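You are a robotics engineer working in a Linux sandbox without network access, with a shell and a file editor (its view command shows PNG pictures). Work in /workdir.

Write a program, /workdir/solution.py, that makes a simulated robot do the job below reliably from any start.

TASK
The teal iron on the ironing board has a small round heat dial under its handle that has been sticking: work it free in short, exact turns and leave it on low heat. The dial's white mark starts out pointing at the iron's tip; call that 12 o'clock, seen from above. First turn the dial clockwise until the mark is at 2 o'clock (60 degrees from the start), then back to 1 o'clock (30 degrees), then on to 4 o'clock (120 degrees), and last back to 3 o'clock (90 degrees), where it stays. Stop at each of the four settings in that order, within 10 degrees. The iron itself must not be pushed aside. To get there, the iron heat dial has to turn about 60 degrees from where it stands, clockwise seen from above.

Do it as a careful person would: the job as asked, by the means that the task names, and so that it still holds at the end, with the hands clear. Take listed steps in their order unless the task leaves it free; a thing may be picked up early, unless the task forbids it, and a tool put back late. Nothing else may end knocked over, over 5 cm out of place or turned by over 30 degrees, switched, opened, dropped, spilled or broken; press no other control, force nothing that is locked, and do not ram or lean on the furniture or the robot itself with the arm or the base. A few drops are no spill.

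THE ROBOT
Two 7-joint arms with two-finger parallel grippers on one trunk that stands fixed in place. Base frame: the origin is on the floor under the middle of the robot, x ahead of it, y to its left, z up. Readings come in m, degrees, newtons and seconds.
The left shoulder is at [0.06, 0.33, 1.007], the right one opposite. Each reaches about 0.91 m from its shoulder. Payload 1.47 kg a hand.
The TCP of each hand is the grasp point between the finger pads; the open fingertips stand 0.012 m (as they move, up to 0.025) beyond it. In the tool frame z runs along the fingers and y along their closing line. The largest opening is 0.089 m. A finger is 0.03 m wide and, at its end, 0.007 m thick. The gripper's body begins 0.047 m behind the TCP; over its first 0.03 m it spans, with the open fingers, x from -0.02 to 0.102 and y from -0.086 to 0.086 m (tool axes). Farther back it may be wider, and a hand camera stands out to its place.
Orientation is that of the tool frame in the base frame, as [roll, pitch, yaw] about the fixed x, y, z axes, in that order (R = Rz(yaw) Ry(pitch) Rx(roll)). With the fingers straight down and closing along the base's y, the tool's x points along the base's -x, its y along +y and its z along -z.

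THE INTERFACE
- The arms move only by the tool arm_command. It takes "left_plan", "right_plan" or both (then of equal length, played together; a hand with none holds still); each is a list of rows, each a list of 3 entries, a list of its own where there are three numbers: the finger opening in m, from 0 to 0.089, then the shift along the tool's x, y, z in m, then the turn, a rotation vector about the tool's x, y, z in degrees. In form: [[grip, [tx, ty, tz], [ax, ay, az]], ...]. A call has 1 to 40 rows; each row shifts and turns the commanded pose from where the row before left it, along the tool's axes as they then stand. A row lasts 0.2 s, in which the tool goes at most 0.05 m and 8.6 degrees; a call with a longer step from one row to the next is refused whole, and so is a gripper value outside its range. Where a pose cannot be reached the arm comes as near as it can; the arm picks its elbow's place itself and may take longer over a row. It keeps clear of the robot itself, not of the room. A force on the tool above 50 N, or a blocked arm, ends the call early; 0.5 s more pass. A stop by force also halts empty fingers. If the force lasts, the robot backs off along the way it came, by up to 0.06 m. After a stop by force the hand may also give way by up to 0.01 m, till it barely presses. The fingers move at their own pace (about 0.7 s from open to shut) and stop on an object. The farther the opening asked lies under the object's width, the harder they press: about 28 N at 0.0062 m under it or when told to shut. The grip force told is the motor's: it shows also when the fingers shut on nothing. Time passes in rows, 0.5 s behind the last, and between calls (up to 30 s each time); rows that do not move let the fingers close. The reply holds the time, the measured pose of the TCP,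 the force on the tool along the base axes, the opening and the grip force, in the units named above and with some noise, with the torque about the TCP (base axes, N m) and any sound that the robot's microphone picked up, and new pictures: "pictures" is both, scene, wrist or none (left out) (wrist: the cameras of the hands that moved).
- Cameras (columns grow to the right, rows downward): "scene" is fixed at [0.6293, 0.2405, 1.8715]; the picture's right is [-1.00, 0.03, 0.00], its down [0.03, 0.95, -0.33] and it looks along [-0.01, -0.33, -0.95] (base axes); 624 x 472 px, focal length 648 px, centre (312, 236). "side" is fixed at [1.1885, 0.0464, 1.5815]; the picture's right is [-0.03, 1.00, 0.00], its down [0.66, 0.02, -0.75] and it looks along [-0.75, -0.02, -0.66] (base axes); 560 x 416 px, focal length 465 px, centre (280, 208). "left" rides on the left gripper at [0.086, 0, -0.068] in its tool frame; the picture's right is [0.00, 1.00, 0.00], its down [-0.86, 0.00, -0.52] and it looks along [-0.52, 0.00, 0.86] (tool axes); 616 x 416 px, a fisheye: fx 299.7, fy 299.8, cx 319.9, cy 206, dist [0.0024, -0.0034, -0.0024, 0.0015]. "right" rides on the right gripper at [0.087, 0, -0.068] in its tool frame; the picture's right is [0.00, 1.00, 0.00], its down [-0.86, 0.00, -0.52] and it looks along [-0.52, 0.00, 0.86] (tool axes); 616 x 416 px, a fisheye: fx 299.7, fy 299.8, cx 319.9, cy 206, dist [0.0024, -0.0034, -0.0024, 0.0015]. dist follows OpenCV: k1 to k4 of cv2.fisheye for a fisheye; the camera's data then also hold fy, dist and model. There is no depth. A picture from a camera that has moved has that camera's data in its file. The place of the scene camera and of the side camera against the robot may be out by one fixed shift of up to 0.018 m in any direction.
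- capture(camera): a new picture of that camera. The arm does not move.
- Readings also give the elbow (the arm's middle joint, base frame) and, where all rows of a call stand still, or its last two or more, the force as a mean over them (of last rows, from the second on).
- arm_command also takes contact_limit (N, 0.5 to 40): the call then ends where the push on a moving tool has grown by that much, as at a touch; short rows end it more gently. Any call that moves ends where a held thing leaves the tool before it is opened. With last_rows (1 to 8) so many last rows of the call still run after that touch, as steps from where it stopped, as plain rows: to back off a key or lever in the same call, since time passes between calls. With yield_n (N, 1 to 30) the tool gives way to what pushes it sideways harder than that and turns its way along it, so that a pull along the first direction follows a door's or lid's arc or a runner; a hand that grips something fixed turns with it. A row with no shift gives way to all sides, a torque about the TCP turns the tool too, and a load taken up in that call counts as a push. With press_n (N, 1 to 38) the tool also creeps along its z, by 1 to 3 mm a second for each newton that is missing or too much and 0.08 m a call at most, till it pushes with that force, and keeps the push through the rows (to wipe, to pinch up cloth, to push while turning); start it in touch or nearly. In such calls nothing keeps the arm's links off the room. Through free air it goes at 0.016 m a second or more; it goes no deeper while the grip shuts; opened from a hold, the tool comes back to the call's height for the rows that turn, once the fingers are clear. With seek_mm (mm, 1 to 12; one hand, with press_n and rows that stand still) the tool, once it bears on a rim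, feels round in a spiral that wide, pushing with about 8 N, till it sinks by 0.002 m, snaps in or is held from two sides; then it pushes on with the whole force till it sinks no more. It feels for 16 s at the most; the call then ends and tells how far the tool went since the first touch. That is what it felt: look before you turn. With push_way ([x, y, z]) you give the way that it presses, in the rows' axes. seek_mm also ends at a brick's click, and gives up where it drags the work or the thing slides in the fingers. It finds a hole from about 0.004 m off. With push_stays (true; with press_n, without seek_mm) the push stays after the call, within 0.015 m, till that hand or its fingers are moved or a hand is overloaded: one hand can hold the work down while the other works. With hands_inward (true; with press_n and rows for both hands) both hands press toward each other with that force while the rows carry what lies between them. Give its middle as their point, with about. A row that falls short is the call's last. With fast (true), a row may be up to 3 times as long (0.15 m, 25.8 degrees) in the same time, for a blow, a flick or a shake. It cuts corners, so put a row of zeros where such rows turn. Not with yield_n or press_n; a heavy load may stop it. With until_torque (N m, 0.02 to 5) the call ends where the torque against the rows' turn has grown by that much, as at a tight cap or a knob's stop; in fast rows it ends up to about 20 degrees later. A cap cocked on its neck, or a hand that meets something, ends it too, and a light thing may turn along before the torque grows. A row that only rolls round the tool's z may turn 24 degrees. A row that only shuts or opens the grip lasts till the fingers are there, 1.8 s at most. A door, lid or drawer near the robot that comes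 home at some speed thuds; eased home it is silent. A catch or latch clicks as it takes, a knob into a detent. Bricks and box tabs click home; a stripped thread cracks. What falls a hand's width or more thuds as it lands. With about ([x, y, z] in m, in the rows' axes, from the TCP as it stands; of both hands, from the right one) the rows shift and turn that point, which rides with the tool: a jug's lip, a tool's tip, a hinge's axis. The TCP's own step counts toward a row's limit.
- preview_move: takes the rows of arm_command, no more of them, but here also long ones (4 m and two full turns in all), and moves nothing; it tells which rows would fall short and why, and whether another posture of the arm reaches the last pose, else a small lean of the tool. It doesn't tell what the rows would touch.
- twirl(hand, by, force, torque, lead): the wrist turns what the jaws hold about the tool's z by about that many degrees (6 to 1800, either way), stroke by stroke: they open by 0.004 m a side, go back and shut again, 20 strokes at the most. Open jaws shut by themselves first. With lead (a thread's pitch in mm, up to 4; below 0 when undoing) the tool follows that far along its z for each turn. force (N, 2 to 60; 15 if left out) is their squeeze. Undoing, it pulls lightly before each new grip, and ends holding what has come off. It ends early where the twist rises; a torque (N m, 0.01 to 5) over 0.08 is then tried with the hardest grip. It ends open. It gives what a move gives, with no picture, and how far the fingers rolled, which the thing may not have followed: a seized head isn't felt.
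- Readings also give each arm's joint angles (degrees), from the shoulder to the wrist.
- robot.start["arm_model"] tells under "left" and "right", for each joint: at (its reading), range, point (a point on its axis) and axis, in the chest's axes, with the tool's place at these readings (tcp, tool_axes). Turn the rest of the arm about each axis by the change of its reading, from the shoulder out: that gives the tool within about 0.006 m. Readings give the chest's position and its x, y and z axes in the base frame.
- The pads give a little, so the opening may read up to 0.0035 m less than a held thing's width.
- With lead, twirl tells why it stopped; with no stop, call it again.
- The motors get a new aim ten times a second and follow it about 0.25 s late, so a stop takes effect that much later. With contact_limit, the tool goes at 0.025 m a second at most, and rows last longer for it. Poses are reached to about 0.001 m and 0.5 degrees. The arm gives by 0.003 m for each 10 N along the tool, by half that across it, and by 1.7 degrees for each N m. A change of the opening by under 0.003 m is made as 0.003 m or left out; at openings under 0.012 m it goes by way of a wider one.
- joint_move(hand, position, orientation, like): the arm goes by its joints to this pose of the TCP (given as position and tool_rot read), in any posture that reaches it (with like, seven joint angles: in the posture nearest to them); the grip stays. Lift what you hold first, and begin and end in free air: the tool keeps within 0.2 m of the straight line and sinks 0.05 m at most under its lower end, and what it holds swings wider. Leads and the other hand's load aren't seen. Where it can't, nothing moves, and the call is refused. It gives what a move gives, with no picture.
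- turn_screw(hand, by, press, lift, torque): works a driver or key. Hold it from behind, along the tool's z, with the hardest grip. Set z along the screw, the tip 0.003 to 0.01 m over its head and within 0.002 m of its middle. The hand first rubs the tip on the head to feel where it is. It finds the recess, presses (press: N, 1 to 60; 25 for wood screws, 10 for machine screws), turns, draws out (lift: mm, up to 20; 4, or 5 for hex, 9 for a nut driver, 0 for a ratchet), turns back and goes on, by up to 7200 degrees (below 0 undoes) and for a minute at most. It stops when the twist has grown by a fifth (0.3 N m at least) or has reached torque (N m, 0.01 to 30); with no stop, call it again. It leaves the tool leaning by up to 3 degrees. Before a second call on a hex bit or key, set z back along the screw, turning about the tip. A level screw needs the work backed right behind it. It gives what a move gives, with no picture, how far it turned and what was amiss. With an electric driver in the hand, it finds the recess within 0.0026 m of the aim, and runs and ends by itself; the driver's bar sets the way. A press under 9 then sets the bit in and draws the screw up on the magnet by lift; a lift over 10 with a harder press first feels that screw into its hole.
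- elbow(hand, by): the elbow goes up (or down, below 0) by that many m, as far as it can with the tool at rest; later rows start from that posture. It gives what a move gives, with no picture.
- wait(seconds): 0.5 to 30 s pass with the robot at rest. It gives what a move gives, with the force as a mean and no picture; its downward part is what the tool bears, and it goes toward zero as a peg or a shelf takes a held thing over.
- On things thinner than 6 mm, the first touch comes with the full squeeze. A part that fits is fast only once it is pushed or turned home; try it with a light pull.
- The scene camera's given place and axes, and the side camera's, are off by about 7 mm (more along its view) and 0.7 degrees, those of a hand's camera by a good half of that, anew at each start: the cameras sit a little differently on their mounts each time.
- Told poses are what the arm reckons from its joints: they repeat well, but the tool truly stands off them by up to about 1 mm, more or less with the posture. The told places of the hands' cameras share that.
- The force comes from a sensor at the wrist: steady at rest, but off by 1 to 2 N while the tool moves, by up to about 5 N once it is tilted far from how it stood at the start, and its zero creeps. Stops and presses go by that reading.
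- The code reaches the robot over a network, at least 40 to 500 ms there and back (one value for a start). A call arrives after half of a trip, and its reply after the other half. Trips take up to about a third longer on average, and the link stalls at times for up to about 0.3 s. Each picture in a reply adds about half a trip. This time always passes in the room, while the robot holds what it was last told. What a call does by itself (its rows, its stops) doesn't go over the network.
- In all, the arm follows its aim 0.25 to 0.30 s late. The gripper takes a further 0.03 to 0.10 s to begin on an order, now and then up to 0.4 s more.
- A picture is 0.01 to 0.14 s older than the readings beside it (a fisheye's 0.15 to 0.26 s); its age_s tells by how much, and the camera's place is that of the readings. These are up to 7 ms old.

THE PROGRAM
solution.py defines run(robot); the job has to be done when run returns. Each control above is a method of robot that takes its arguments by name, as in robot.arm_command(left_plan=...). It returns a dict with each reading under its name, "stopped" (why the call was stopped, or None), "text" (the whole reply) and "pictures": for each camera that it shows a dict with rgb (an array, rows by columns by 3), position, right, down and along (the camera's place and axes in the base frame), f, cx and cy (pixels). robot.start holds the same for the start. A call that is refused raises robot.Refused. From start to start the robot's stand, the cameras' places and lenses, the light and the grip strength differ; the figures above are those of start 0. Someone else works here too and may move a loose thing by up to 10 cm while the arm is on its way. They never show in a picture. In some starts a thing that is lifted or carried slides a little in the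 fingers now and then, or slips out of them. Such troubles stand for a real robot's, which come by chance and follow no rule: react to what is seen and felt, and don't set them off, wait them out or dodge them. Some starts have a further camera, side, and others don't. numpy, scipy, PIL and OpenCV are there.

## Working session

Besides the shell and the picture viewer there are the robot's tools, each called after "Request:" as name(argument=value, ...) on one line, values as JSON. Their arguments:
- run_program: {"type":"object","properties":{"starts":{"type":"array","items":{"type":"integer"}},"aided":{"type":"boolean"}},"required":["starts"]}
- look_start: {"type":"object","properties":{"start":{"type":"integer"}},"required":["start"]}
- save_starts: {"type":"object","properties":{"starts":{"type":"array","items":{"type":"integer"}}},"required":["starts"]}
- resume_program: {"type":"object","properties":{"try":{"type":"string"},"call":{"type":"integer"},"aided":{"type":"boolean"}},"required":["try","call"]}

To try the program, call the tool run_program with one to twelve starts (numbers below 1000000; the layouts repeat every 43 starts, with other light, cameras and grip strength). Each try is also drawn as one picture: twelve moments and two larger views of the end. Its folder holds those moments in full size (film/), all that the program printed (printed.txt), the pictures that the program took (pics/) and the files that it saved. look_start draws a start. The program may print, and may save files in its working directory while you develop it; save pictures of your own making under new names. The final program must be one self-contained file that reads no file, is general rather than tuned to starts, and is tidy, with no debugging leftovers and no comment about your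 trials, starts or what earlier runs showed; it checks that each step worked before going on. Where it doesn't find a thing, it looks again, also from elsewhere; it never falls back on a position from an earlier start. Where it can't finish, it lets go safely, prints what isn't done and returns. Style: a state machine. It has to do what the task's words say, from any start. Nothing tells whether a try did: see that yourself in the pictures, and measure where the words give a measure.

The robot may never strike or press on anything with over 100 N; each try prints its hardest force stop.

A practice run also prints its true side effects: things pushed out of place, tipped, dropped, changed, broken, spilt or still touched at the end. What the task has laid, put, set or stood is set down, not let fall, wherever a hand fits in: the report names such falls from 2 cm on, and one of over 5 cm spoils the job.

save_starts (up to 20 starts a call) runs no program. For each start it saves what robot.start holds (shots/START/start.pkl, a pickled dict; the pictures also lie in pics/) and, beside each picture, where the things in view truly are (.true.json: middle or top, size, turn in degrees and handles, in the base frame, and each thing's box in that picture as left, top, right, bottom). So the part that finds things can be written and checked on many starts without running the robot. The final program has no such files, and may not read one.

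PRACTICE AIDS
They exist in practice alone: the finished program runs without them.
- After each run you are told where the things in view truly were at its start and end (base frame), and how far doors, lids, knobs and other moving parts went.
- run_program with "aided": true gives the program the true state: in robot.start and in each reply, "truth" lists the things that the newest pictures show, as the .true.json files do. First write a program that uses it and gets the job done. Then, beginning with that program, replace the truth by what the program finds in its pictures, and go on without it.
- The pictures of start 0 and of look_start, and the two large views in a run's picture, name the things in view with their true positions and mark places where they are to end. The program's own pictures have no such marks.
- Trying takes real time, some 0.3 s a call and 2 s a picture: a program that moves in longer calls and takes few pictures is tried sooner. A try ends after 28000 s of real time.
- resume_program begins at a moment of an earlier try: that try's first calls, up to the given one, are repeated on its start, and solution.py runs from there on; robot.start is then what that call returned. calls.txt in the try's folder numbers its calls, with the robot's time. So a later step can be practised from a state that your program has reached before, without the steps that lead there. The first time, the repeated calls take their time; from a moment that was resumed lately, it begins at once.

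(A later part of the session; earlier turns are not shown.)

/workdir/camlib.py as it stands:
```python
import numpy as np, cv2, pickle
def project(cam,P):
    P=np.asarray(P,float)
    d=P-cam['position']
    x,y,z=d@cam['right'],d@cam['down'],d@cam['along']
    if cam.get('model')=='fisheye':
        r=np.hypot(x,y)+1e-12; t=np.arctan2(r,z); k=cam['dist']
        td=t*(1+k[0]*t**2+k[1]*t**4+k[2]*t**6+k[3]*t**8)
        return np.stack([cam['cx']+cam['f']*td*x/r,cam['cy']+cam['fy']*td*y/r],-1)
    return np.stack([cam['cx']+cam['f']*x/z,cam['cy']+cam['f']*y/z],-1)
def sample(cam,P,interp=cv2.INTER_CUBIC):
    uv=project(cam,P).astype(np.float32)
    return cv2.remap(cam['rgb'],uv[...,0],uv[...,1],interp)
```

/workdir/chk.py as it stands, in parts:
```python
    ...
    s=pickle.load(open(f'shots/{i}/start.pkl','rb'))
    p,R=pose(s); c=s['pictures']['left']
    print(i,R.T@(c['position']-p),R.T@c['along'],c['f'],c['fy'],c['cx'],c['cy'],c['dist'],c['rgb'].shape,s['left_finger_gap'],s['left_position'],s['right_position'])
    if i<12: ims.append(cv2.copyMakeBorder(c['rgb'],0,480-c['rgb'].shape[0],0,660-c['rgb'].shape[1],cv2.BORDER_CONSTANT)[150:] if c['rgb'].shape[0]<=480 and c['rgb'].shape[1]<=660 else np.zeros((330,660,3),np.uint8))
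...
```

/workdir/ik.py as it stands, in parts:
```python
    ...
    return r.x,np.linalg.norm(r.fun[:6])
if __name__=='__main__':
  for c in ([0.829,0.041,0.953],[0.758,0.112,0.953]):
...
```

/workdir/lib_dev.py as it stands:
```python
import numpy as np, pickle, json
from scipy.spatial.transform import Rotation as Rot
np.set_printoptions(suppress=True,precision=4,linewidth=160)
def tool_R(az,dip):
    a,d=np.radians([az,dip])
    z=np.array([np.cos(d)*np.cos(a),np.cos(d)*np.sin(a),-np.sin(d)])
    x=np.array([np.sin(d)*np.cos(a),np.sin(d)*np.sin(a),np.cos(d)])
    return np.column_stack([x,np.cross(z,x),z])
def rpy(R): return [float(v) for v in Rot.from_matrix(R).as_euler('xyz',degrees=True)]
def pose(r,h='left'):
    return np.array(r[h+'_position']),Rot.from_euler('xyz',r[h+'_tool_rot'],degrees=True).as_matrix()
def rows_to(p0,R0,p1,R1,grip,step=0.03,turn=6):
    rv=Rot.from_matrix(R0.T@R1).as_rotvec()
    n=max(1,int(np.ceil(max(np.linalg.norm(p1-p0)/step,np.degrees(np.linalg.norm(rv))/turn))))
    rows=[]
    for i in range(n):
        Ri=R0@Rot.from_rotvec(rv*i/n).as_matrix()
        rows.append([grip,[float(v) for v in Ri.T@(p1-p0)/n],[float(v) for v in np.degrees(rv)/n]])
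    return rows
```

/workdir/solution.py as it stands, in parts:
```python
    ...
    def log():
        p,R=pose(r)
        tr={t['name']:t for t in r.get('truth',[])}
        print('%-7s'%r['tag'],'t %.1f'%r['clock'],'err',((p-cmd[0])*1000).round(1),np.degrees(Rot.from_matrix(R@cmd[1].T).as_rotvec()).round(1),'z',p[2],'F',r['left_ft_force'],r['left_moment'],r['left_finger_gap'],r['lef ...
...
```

View /workdir/pics/a.png

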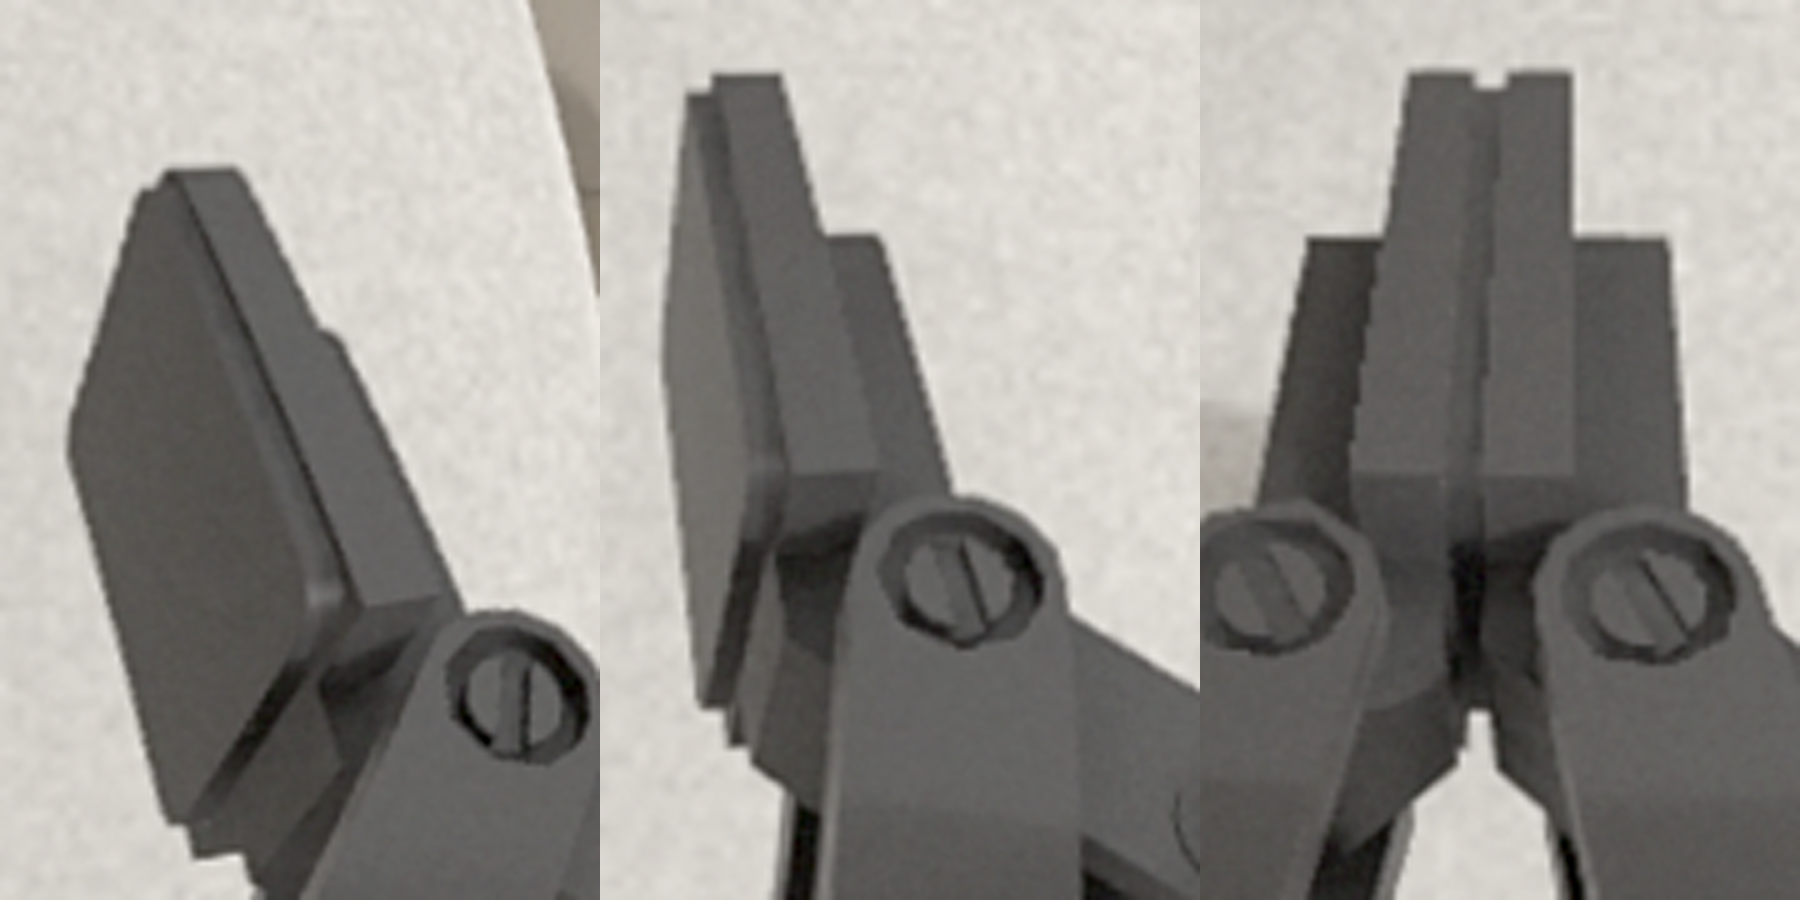

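View /workdir/pics/b.png

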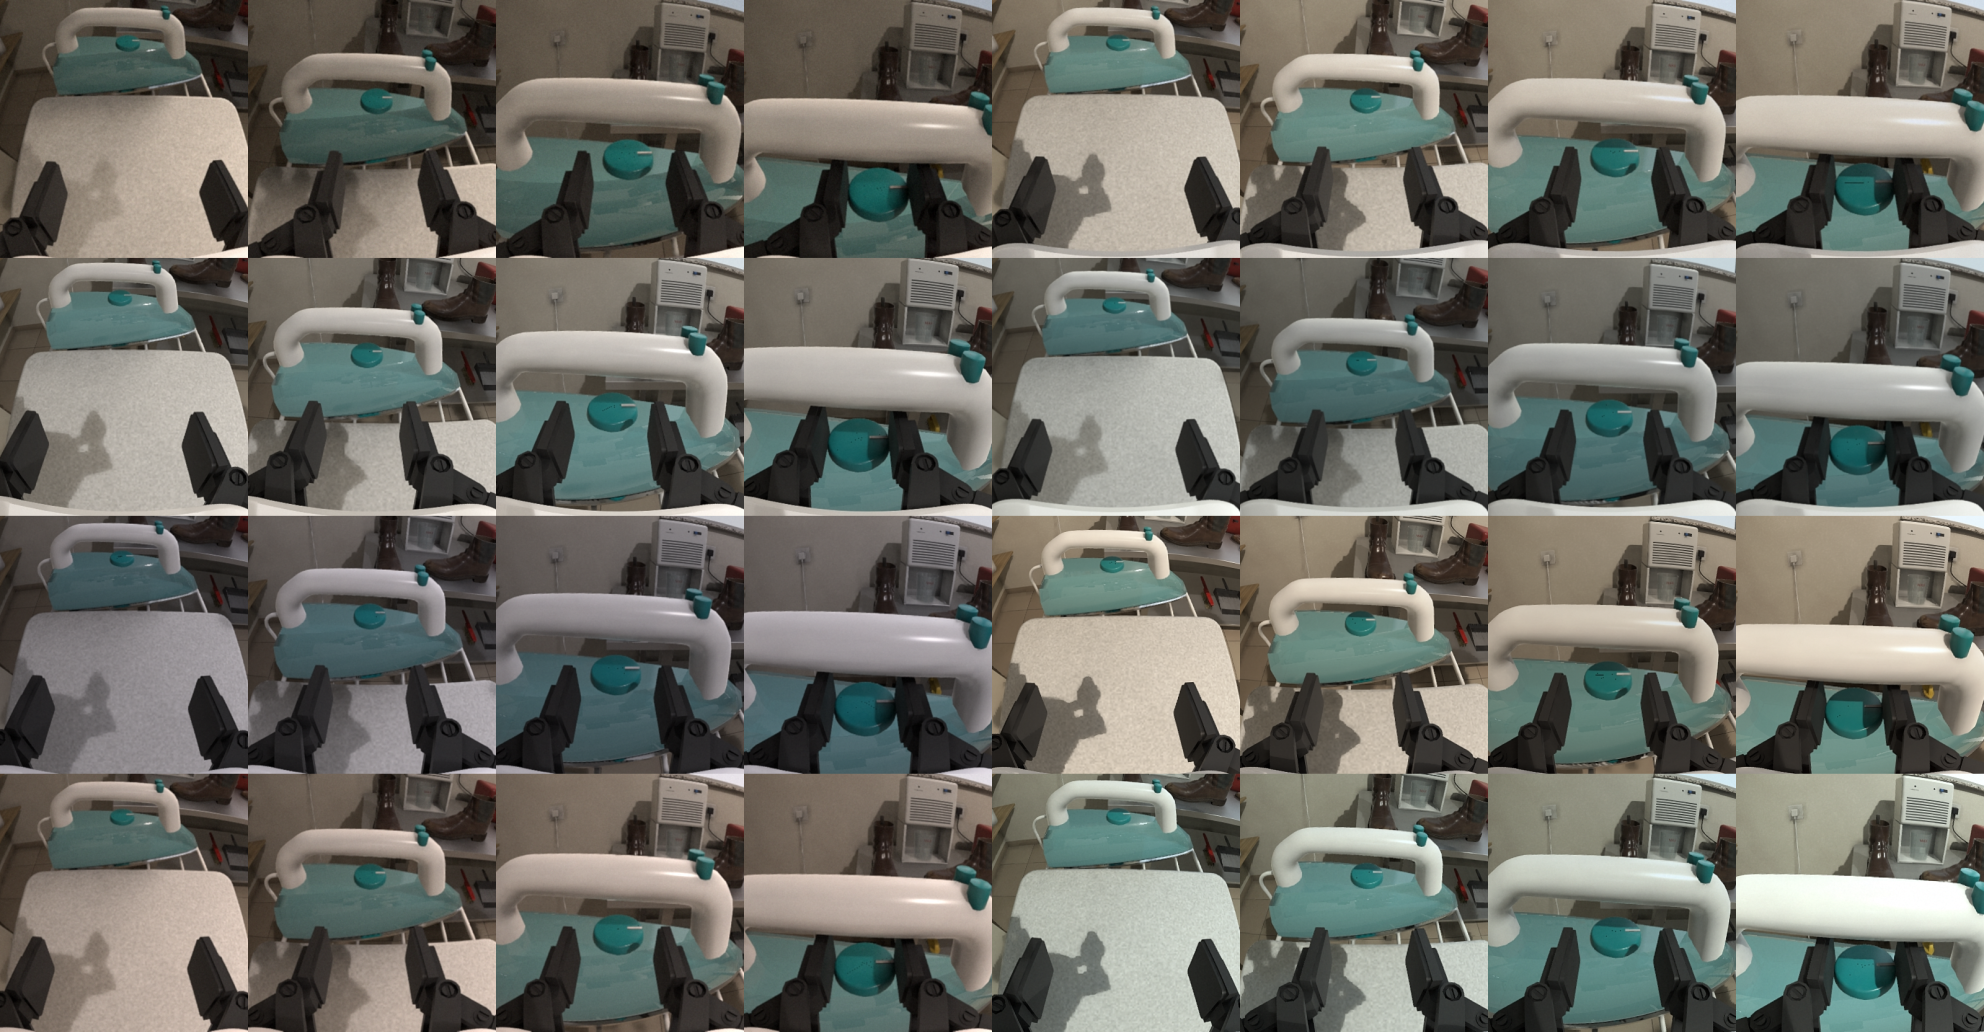

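```bash
cd /workdir; cat > z.py <<'E'
from camlib import *
import glob
rows=[]
for f in sorted(glob.glob('runs/00[56]_*/views.pkl')):
    V=pickle.load(open(f,'rb'))
    c=np.array(V[0]['truth'][0]['centre'])
    row=[]
    VV=[v for v in V if 'left' in v['pictures'] and v['tag'] in('far','front','near','in','open','out')]
    for v in VV:
        cam=v['pictures']['left']; u,w=project(cam,c).astype(int)
        im=cv2.resize(cam['rgb'][w-75:w+75,u-75:u+75],(165,165),interpolation=cv2.INTER_CUBIC)
        cv2.putText(im,v['tag'],(2,12),0,0.45,(255,255,0)); row.append(im)
    rows.append(np.hstack(row))
cv2.imwrite('pics/a.png',np.vstack(rows)[...,::-1])
E
python3 z.py
```

```text
(no output)
```

View /workdir/pics/a.png

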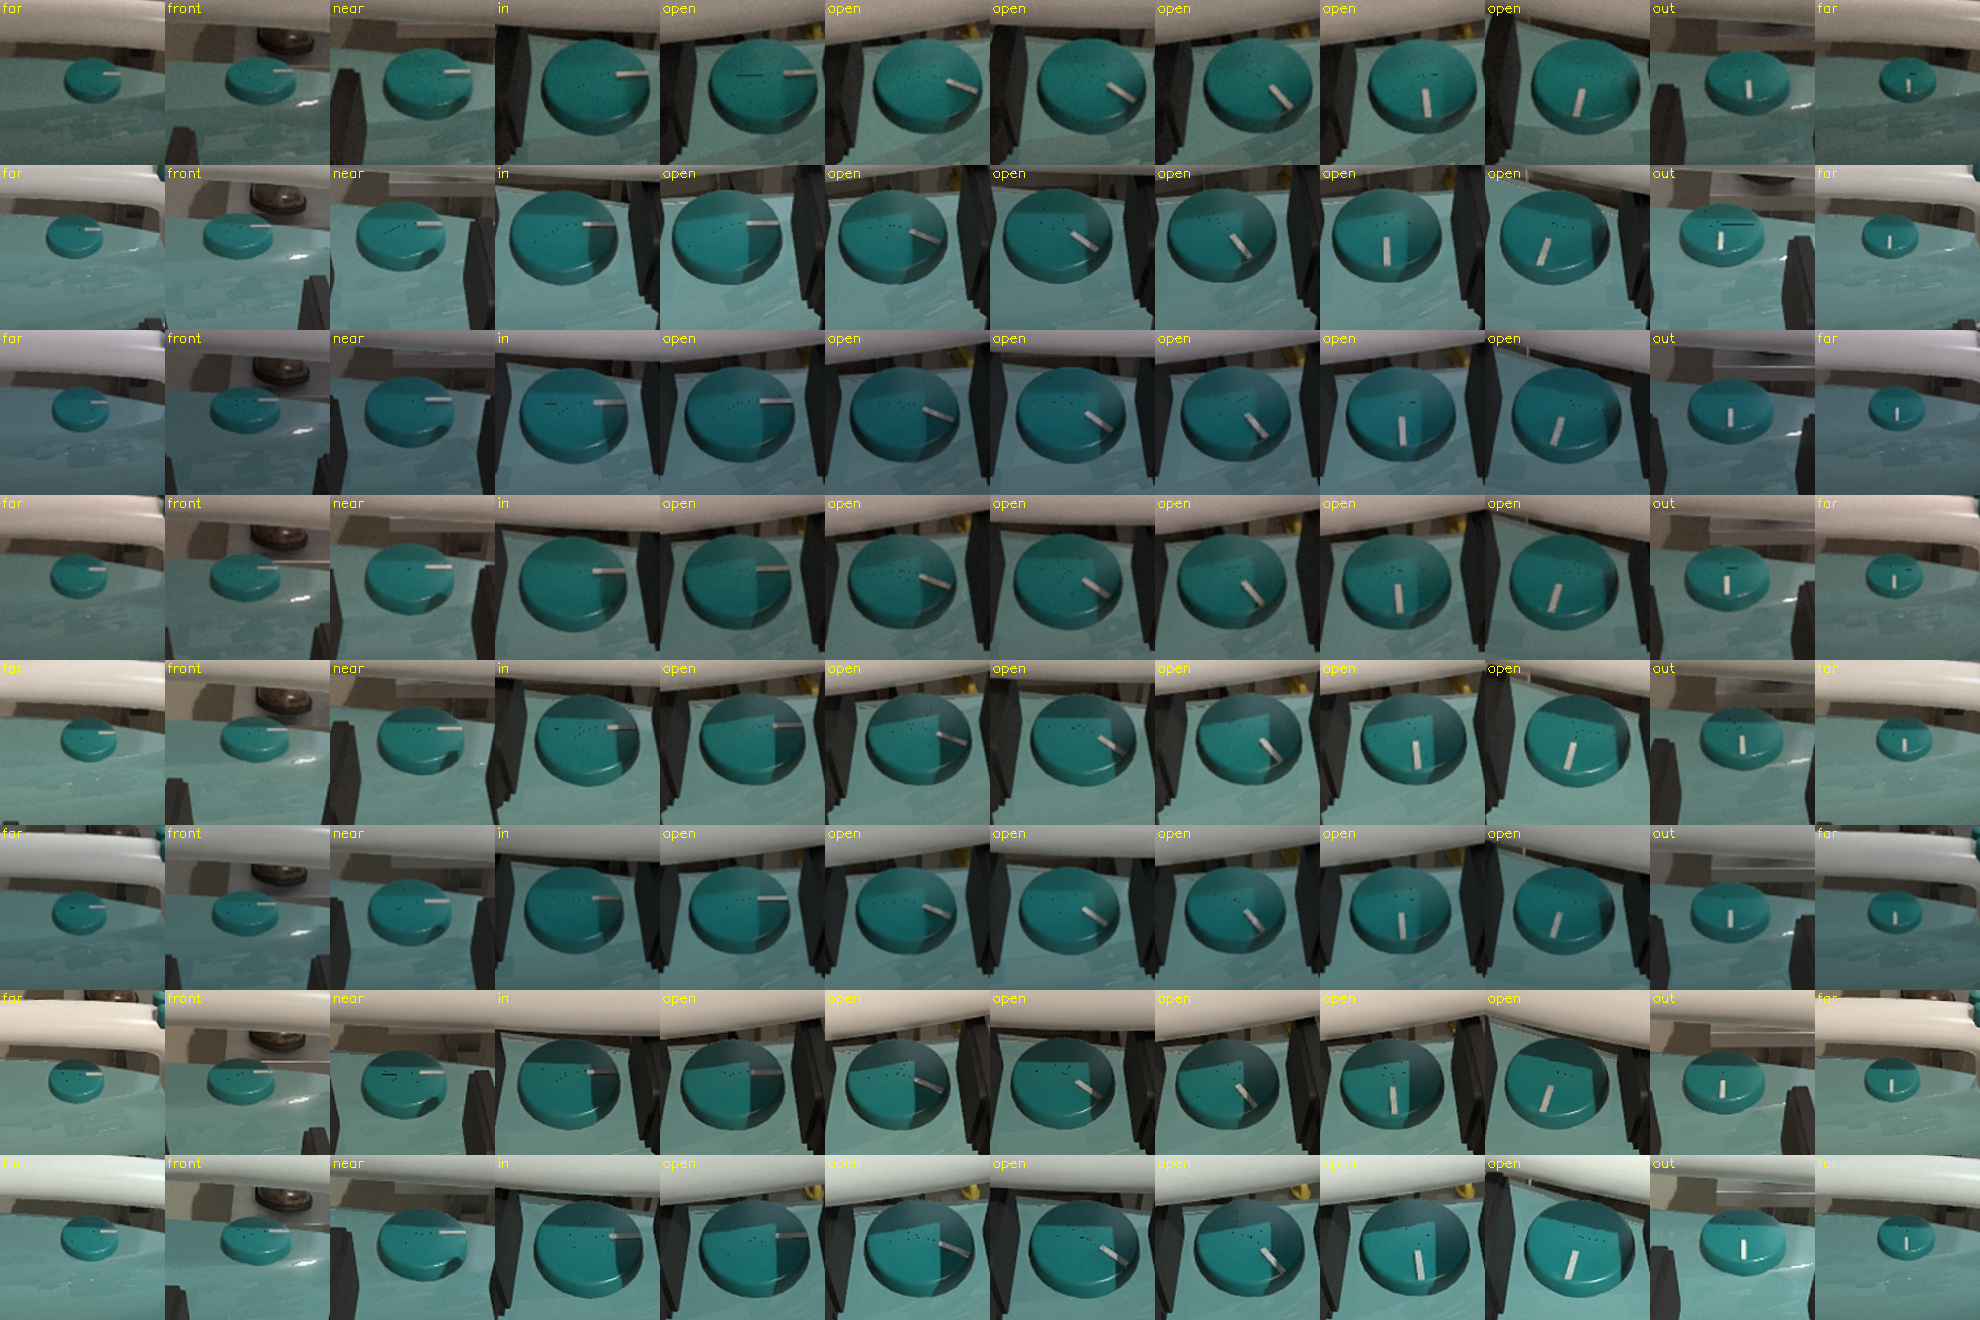

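```bash
cd /workdir; cat > vis.py <<'E'
import cv2
import numpy as np
from scipy.optimize import least_squares
from scipy.spatial.transform import Rotation

UP = np.array([0.0, 0.0, 1.0])
def unit(v):
    return v / np.linalg.norm(v, axis=-1, keepdims=True)
def turned(v): return Rotation.from_rotvec(v).as_matrix()

class View:
    def __init__(self, picture, place=None, axes=None):
        self.data = picture
        self.rgb = picture["rgb"].astype(np.float32)
        self.place = np.array(picture["position"]) if place is None else place
        self.axes = np.column_stack([picture[k] for k in ("right", "down", "along")]) if axes is None else axes
        self.focal = np.array([picture["f"], picture.get("fy", picture["f"])])
        self.middle = np.array([picture["cx"], picture["cy"]])
        self.fisheye = picture.get("model") == "fisheye"
    def bent(self, angle):
        if not self.fisheye: return np.tan(np.minimum(angle,1.5))
        return angle * np.polyval([*self.data["dist"][::-1], 1.0], angle ** 2)
    def project(self, points):
        local = (points - self.place) @ self.axes
        aside = np.linalg.norm(local[..., :2], axis=-1, keepdims=True) + 1e-12
        return self.middle + self.focal * local[..., :2] / aside * self.bent(np.arctan2(aside, local[..., 2:]))
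    def rays(self, pixels):
        flat = (pixels - self.middle) / self.focal
        aside = np.linalg.norm(flat, axis=-1, keepdims=True) + 1e-12
        table = np.linspace(0, 1.5, 600)
        angle = np.interp(aside, self.bent(table), table)
        return np.concatenate([flat / aside * np.sin(angle), np.cos(angle)], axis=-1) @ self.axes.T

def sample(image, pixels):
    flat = pixels.reshape(-1, pixels.shape[-2], 2).astype(np.float32)
    out = cv2.remap(image, flat, None, cv2.INTER_LINEAR, borderMode=cv2.BORDER_REPLICATE)
    return out.reshape(pixels.shape[:-1] + image.shape[2:])

def edge_offsets(image, pixels, normals, reach):
    steps = np.arange(-reach - 2, reach + 2.01, 0.25)
    sideways = normals[:, ::-1] * [1, -1]
    line = pixels[:, None] + steps[:, None] * normals[:, None]
    profile = np.mean([sample(image, line + k * sideways[:, None]) for k in (-1, 0, 1)], axis=0)
    rise = profile[:, 8:] - profile[:, :-8]
    best = rise[:, 4:-4].argmax(axis=1) + 4
    around = best[:, None] + np.arange(-4, 5)
    peak = np.take_along_axis(rise, around, axis=1)
    height = peak[:, 4]
    weight = np.maximum(peak - 0.6 * height[:, None], 0) + 1e-9
    return (steps[4:-4][around] * weight).sum(axis=1) / weight.sum(axis=1), height
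E
cat > cal.py <<'E'
from vis import *
from lib_dev import pose
import pickle,glob
np.set_printoptions(suppress=True,precision=2,linewidth=200)
A0=np.column_stack([[0,1,0],[-0.856,0,-0.517],[-0.517,0,0.856]]); A0=Rotation.from_matrix(A0).as_matrix()
P0=np.array([0.0866,0,-0.0682])
def tipz(g): return 0.012-0.04204+np.sqrt(0.055**2-(0.03547-(0.0889-g)/2)**2)
# finger geometry (mm): top x, pad front d, pad lower x, plate s, inset
G0=np.array([16,1.2,-15,6.0,0.3,0.3])
def finger_edges(g,G):
    G=G/1000; E=[]
    segs=[((G[0],0.0028,0),(G[0],0.005,0),3,1),((-0.011,G[4],G[1]),(0.011,G[4],G[1]),12,1),((G[2],G[5],0.034),(G[2],G[5],0.005),12,1),((G[0],G[3],0.0015),(G[0],G[3],0.011),6,1)]
    P=[];T=[]
    for side in (1,-1):
        for a,b,n,_ in segs:
            a,b=np.array(a),np.array(b)
            q=a+np.linspace(0,1,n)[:,None]*(b-a)
            P.append(np.column_stack([q[:,0],side*(g/2+q[:,1]),tipz(g)-q[:,2]]))
            t=unit(b-a)*[1,side,-1]*side
            T.append(np.tile(t,(n,1)))
    return np.vstack(P),np.vstack(T)
def outline(view,P,T):
    px=view.project(P); t=unit(view.project(P+1e-4*T)-px)
    return px,t[:,::-1]*[1,-1]
def mount(x): return P0+x[:3]/1000, turned(np.radians(x[3:6]))@A0
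def setm(v,x,p=np.zeros(3),R=np.eye(3)):
    a,B=mount(x); v.place=p+R@a; v.axes=R@B; return v
def calibrate(rs,G):
    views=[View(r['pictures']['left']) for r in rs]; gaps=[r['left_finger_gap'] for r in rs]
    greys=[np.log(v.rgb.mean(2)+10) for v in views]
    g=np.arange(-16,16.1,1.5); S=np.stack(np.meshgrid(g,g,g),-1).reshape(-1,3)
    score=0
    for v,gp,gr in zip(views,gaps,greys):
        setm(v,np.zeros(6)); P,T=finger_edges(gp,G); _,n=outline(v,P,T)
        px=v.project(P[None]-S[:,None]/1000)
        score=score+(sample(gr,px+3*n)-sample(gr,px-3*n)).mean(1)
    x=np.r_[S[score.argmax()],0,0,0]
    for reach in (6,3,2):
        M=[]
        for v,gp,gr in zip(views,gaps,greys):
            px,n=outline(setm(v,x),*finger_edges(gp,G)); o,h=edge_offsets(v.rgb.mean(2),px,n,reach)
            M.append((px+o[:,None]*n,n))
        def res(x,G=G):
            return np.concatenate([((setm(v,x).project(finger_edges(gp,G)[0])-q)*n).sum(1) for v,gp,(q,n) in zip(views,gaps,M)])
        x=least_squares(lambda x:np.r_[res(x),x[3:]*0.5],x,loss='soft_l1',f_scale=0.5).x
    return x,res
if __name__=='__main__':
    runs=[pickle.load(open(f,'rb')) for f in sorted(glob.glob('runs/00[56]_*/views.pkl'))]
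    G=G0.copy()
    for it in range(3):
        C=[calibrate(V[:2],G) for V in runs]
        def allres(y):
            G=y[:6]; X=y[6:].reshape(-1,6)
            return np.r_[np.concatenate([c[1](x,G) for c,x in zip(C,X)]),X[:,3:].ravel()*0.3,X[:,:3].ravel()*0.03,(G-G0)*0.5,(G[0]+G[2]-1)*5]
        y=least_squares(allres,np.r_[G,np.concatenate([c[0] for c in C])],loss='soft_l1',f_scale=0.5).x
        G=y[:6]; print('G',G)
    for c,x in zip(C,y[6:].reshape(-1,6)): print(x,c[0],np.std(c[1](x,G)))
    print(np.mean([c[1](x,G) for c,x in zip(C,y[6:].reshape(-1,6))],0).reshape(4,-1))
    pickle.dump((G,y[6:].reshape(-1,6)),open('cal.pkl','wb'))
    ims=[]
    for k in (0,1):
        r=runs[0][k]; v=setm(View(r['pictures']['left']),C[0][0]); px,n=outline(v,*finger_edges(r['left_finger_gap'],G))
        im=cv2.resize(r['pictures']['left']['rgb'],None,fx=4,fy=4,interpolation=cv2.INTER_CUBIC)
        for a,b in zip(px,n): cv2.line(im,tuple(((a+.5)*4-.5).astype(int)),tuple(((a+.5+3*b)*4-.5).astype(int)),(255,0,0))
        ims.append(im[900:,500:2100])
    cv2.imwrite('pics/a.png',np.vstack(ims)[...,::-1])
E
time python3 cal.py
```

```text
G [ 15.66   0.37 -14.66   6.86  -0.13  -0.02]
G [ 15.67  -1.04 -14.67   6.8   -0.12  -0.09]
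G [ 15.68  -1.04 -14.68   6.81  -0.12  -0.07]
[-4.09 -6.75  5.31 -0.07  0.27  0.04] [-4.09 -6.74  5.35 -0.07  0.24  0.04] 0.11418977363329277
[-6.86  5.93  3.87 -0.11 -0.49 -0.2 ] [-6.88  5.93  3.88 -0.11 -0.49 -0.2 ] 0.13096548445603243
[-5.13  1.67  5.88 -0.09  0.12 -0.1 ] [-5.13  1.67  5.92 -0.09  0.1  -0.1 ] 0.10706471962735511
[-3.49  1.38  6.36 -0.43  0.29 -0.17] [-3.48  1.39  6.41 -0.42  0.26 -0.16] 0.10311409325831201
[-2.58 -3.49  1.55  0.01 -0.43 -0.33] [-2.6  -3.48  1.56  0.01 -0.43 -0.32] 0.14737458915682394
[ 2.1   1.01 -2.04 -0.31  0.39 -0.18] [ 2.12  1.03 -1.97 -0.31  0.35 -0.18] 0.1158572581535187
[ 2.28  4.4   3.31 -0.37  0.27  0.3 ] [ 2.29  4.39  3.37 -0.37  0.24  0.29] 0.11321297622446805
[-3.33 -4.15  9.22  0.17 -0.32 -0.71] [-3.34 -4.13  9.24  0.17 -0.33 -0.71] 0.10485095468037789
[[ 0.06  0.02  0.03 -0.   -0.01 -0.02  0.04  0.02  0.    0.04  0.03 -0.05 -0.02  0.02  0.02  0.22 -0.03 -0.03 -0.04 -0.01 -0.01 -0.06  0.01  0.    0.03  0.04  0.09  0.01 -0.11 -0.12 -0.07 -0.05
  -0.06]
 [-0.08 -0.07 -0.09 -0.03 -0.05 -0.05 -0.06 -0.03 -0.02  0.03  0.04  0.03 -0.01  0.05 -0.    0.14 -0.13 -0.1  -0.08 -0.09 -0.03 -0.05 -0.01  0.05  0.03  0.    0.08  0.09  0.05  0.04  0.06  0.02
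   0.06]
 [ 0.07  0.07  0.09 -0.06 -0.04 -0.03 -0.03 -0.06  0.05 -0.11 -0.03  0.   -0.02  0.   -0.01  0.1  -0.07 -0.03 -0.06 -0.04 -0.02 -0.03 -0.01 -0.02  0.01 -0.03 -0.03  0.04  0.02 -0.04  0.01  0.02
  -0.  ]
 [-0.04 -0.01 -0.01  0.02  0.02  0.07 -0.05 -0.    0.03  0.04 -0.01  0.08  0.06  0.02  0.11  0.36 -0.06 -0.07  0.02 -0.02  0.   -0.03 -0.03  0.05  0.07 -0.02  0.02 -0.04  0.04  0.    0.02  0.01
  -0.02]]
real	0m23.982s
user	0m24.480s
sys	0m1.185s
```

View /workdir/pics/a.png

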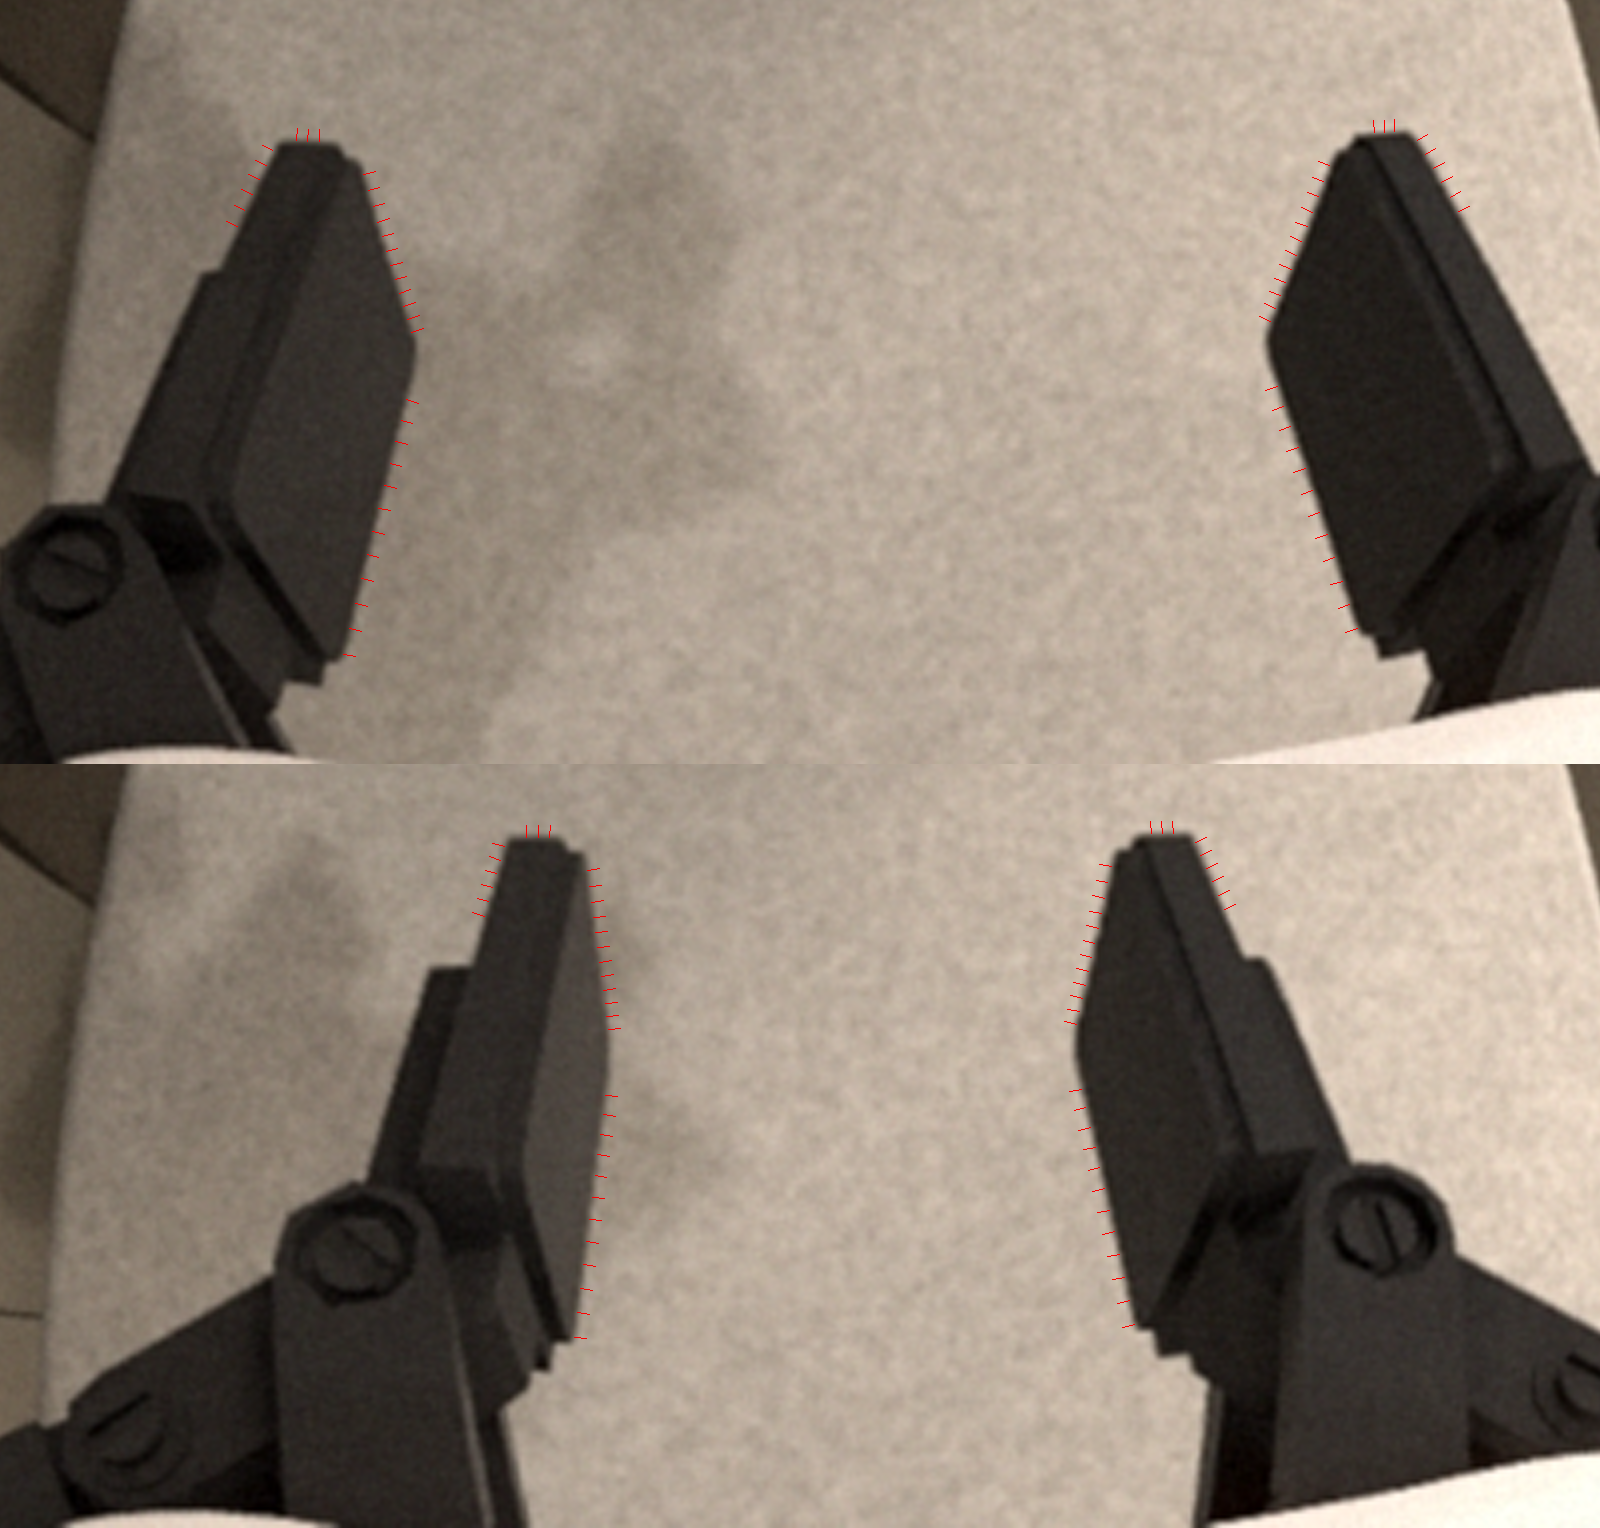

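```bash
cd /workdir; cat > cal2.py <<'E'
from cal import *
G,X=pickle.load(open('cal.pkl','rb'))
runs=[pickle.load(open(f,'rb')) for f in sorted(glob.glob('runs/00[56]_*/views.pkl'))]
D0=np.array([19.5,20,8.5,0.0]) # rt, rb, h, slope(mm over radius, towards the heel)
TIP=np.array([-1,-1,0])/2**.5
def dial_edges(top,eye,D):
    a0=np.arctan2(*(eye-top)[1::-1]); D=D/1000
    a=a0+np.radians(np.r_[np.linspace(-75,75,26),np.linspace(100,260,26)])
    out=np.column_stack([np.cos(a),np.sin(a),0*a]); near=np.arange(52)<26
    P=top+out*np.where(near,D[1],D[0])[:,None]-(near*(D[2]+D[3]*(out@TIP)))[:,None]*UP
    return P,-np.cross(UP,out)
def truth(r):
    c=np.array(r['truth'][0]['centre']); k=round((c[0]-0.758)/0.03536)
    return np.array([0.7579+k*0.035355,0.1116-k*0.035355,0.944])
data=[]
for V,x in zip(runs,X):
    VV=[r for r in V if 'left' in r['pictures'] and r['tag'] in('fingers','far','front','near','in')][:6]
    data.append([(r,View(r['pictures']['left'])) for r in VV])
def cam(v,r,x,gauge):
    return setm(v,x+np.r_[gauge[0],0,gauge[1],0,0,0],*pose(r))
y=np.r_[2.6,-4.2,D0,np.zeros(3*len(runs))]
for reach in (8,5,3,2,2):
    M=[]
    for k,(d,x) in enumerate(zip(data,X)):
        for r,v in d:
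            cam(v,r,x,y[:2]); top=truth(r)+y[6+3*k:9+3*k]/1000
            px,n=outline(v,*dial_edges(top,v.place,y[2:6]))
            if ((px-px.mean(0))*n).sum()<0: print('flip')
            o,h=edge_offsets(v.rgb[...,0],px,n,reach)
            M.append((k,r,v,px+o[:,None]*n,n,np.clip(h/15,0,1)))
    def res(y,split=False):
        out=[]
        for k,r,v,q,n,w in M:
            cam(v,r,X[k],y[:2]); top=truth(r)+y[6+3*k:9+3*k]/1000
            out.append(((v.project(dial_edges(top,v.place,y[2:6])[0])-q)*n).sum(1)*w)
        if split: return out
        return np.r_[np.concatenate(out),y[6:]*0.3,(y[6:].reshape(-1,3)[:,:2].mean(0))*30]
    y=least_squares(res,y,loss='soft_l1',f_scale=0.3).x
    print(y[:6],np.median(np.abs(res(y))))
print(y[6:].reshape(-1,3))
print([round(V[8]['left_position'][2]*1000-944,1) for V in runs])
R=np.array(res(y,True)).reshape(len(runs),6,52)
print(np.median(R,0).round(1)[[2,4,5]])
pickle.dump(y,open('cal2.pkl','wb'))
rows=[]
for k in (0,3,6):
  row=[]
  for kk,r,v,q,n,w in M[6*k+1:6*k+6]:
    px,_=outline(v,*dial_edges(truth(r)+y[6+3*k:9+3*k]/1000,v.place,y[2:6])); u0,v0=(px.mean(0)-[55,40]).astype(int); v0=max(v0,0)
    im=cv2.resize(r['pictures']['left']['rgb'][v0:v0+90,u0:u0+110],None,fx=3.5,fy=3.5,interpolation=cv2.INTER_CUBIC)
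    for a,b in zip(px,q):
        cv2.circle(im,tuple(((a-[u0,v0]+.5)*3.5).astype(int)),1,(255,0,0),-1); cv2.circle(im,tuple(((b-[u0,v0]+.5)*3.5).astype(int)),1,(255,255,0),-1)
    row.append(im)
  rows.append(np.hstack(row))
cv2.imwrite('pics/a.png',np.vstack(rows)[...,::-1])
E
time python3 cal2.py
```

```text
[ 0.63 -1.6  19.1  20.34  6.66  0.65] 0.41190495270313776
[ 1.03 -1.28 19.18 20.35  6.6   0.56] 0.3472224569816683
[ 1.04 -1.26 19.35 20.33  6.44  0.45] 0.3253758968401849
[ 1.   -1.27 19.42 20.33  6.35  0.43] 0.31306040784139116
[ 0.98 -1.28 19.42 20.34  6.35  0.43] 0.31329718920601163
[[ 0.12  0.68  1.83]
 [ 0.66 -0.23 -1.05]
 [ 0.44  0.36  0.38]
 [ 0.01 -0.36  0.83]
 [ 0.33  0.97 -1.13]
 [ 0.63 -0.68 -1.38]
 [ 0.48 -0.74 -1.2 ]
 [ 0.69  0.04 -1.36]]
[9.3, 8.2, 8.3, 8.7, 8.0, 7.6, 8.2, 7.8]
[[-0.2 -0.3 -0.3 -0.3 -0.3 -0.3 -0.1 -0.1 -0.1 -0.1 -0.  -0.3 -0.4 -0.4 -0.4 -0.3 -0.2  0.   0.4  0.3  0.3  0.2  0.2  0.2  0.3  0.2 -0.1 -0.6 -0.1  0.5  0.9  1.   0.9  0.7  0.4  0.4  0.4  0.3  0.2
   0.1  0.2  0.   0.1  0.1  0.1 -0.  -0.2 -0.2 -0.2 -0.1 -0.2 -0.3]
 [-0.2 -0.3 -0.3 -0.4 -0.3 -0.2 -0.3 -0.1 -0.3 -0.1 -0.2 -0.4 -0.9 -0.8 -0.8 -0.7 -0.6 -0.3  0.2  0.2  0.1 -0.  -0.2 -0.4 -0.6 -0.6  0.  -0.5  0.2  1.   0.9  0.5  0.7  0.7  0.4  0.3  0.2  0.3  0.2
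   0.1  0.   0.1 -0.   0.2  0.1  0.  -0.1 -0.1 -0.  -0.1 -0.   0.1]
 [-0.1 -0.   0.1  0.1  0.2  0.3  0.4  0.5  0.5  0.6  0.5  0.3 -0.1 -0.2 -0.  -0.1 -0.1  0.2  0.4  0.4  0.2  0.1 -0.3 -0.4 -0.6 -0.9 -0.9 -0.8 -0.9 -1.  -0.8 -0.9  0.2  0.3  0.4  0.2  0.3  0.2  0.2
   0.   0.1  0.1 -0.6 -1.  -0.7 -0.9 -0.7 -0.4 -0.2 -0.2 -0.2 -0.2]]
real	0m12.134s
user	0m13.350s
sys	0m0.336s
```

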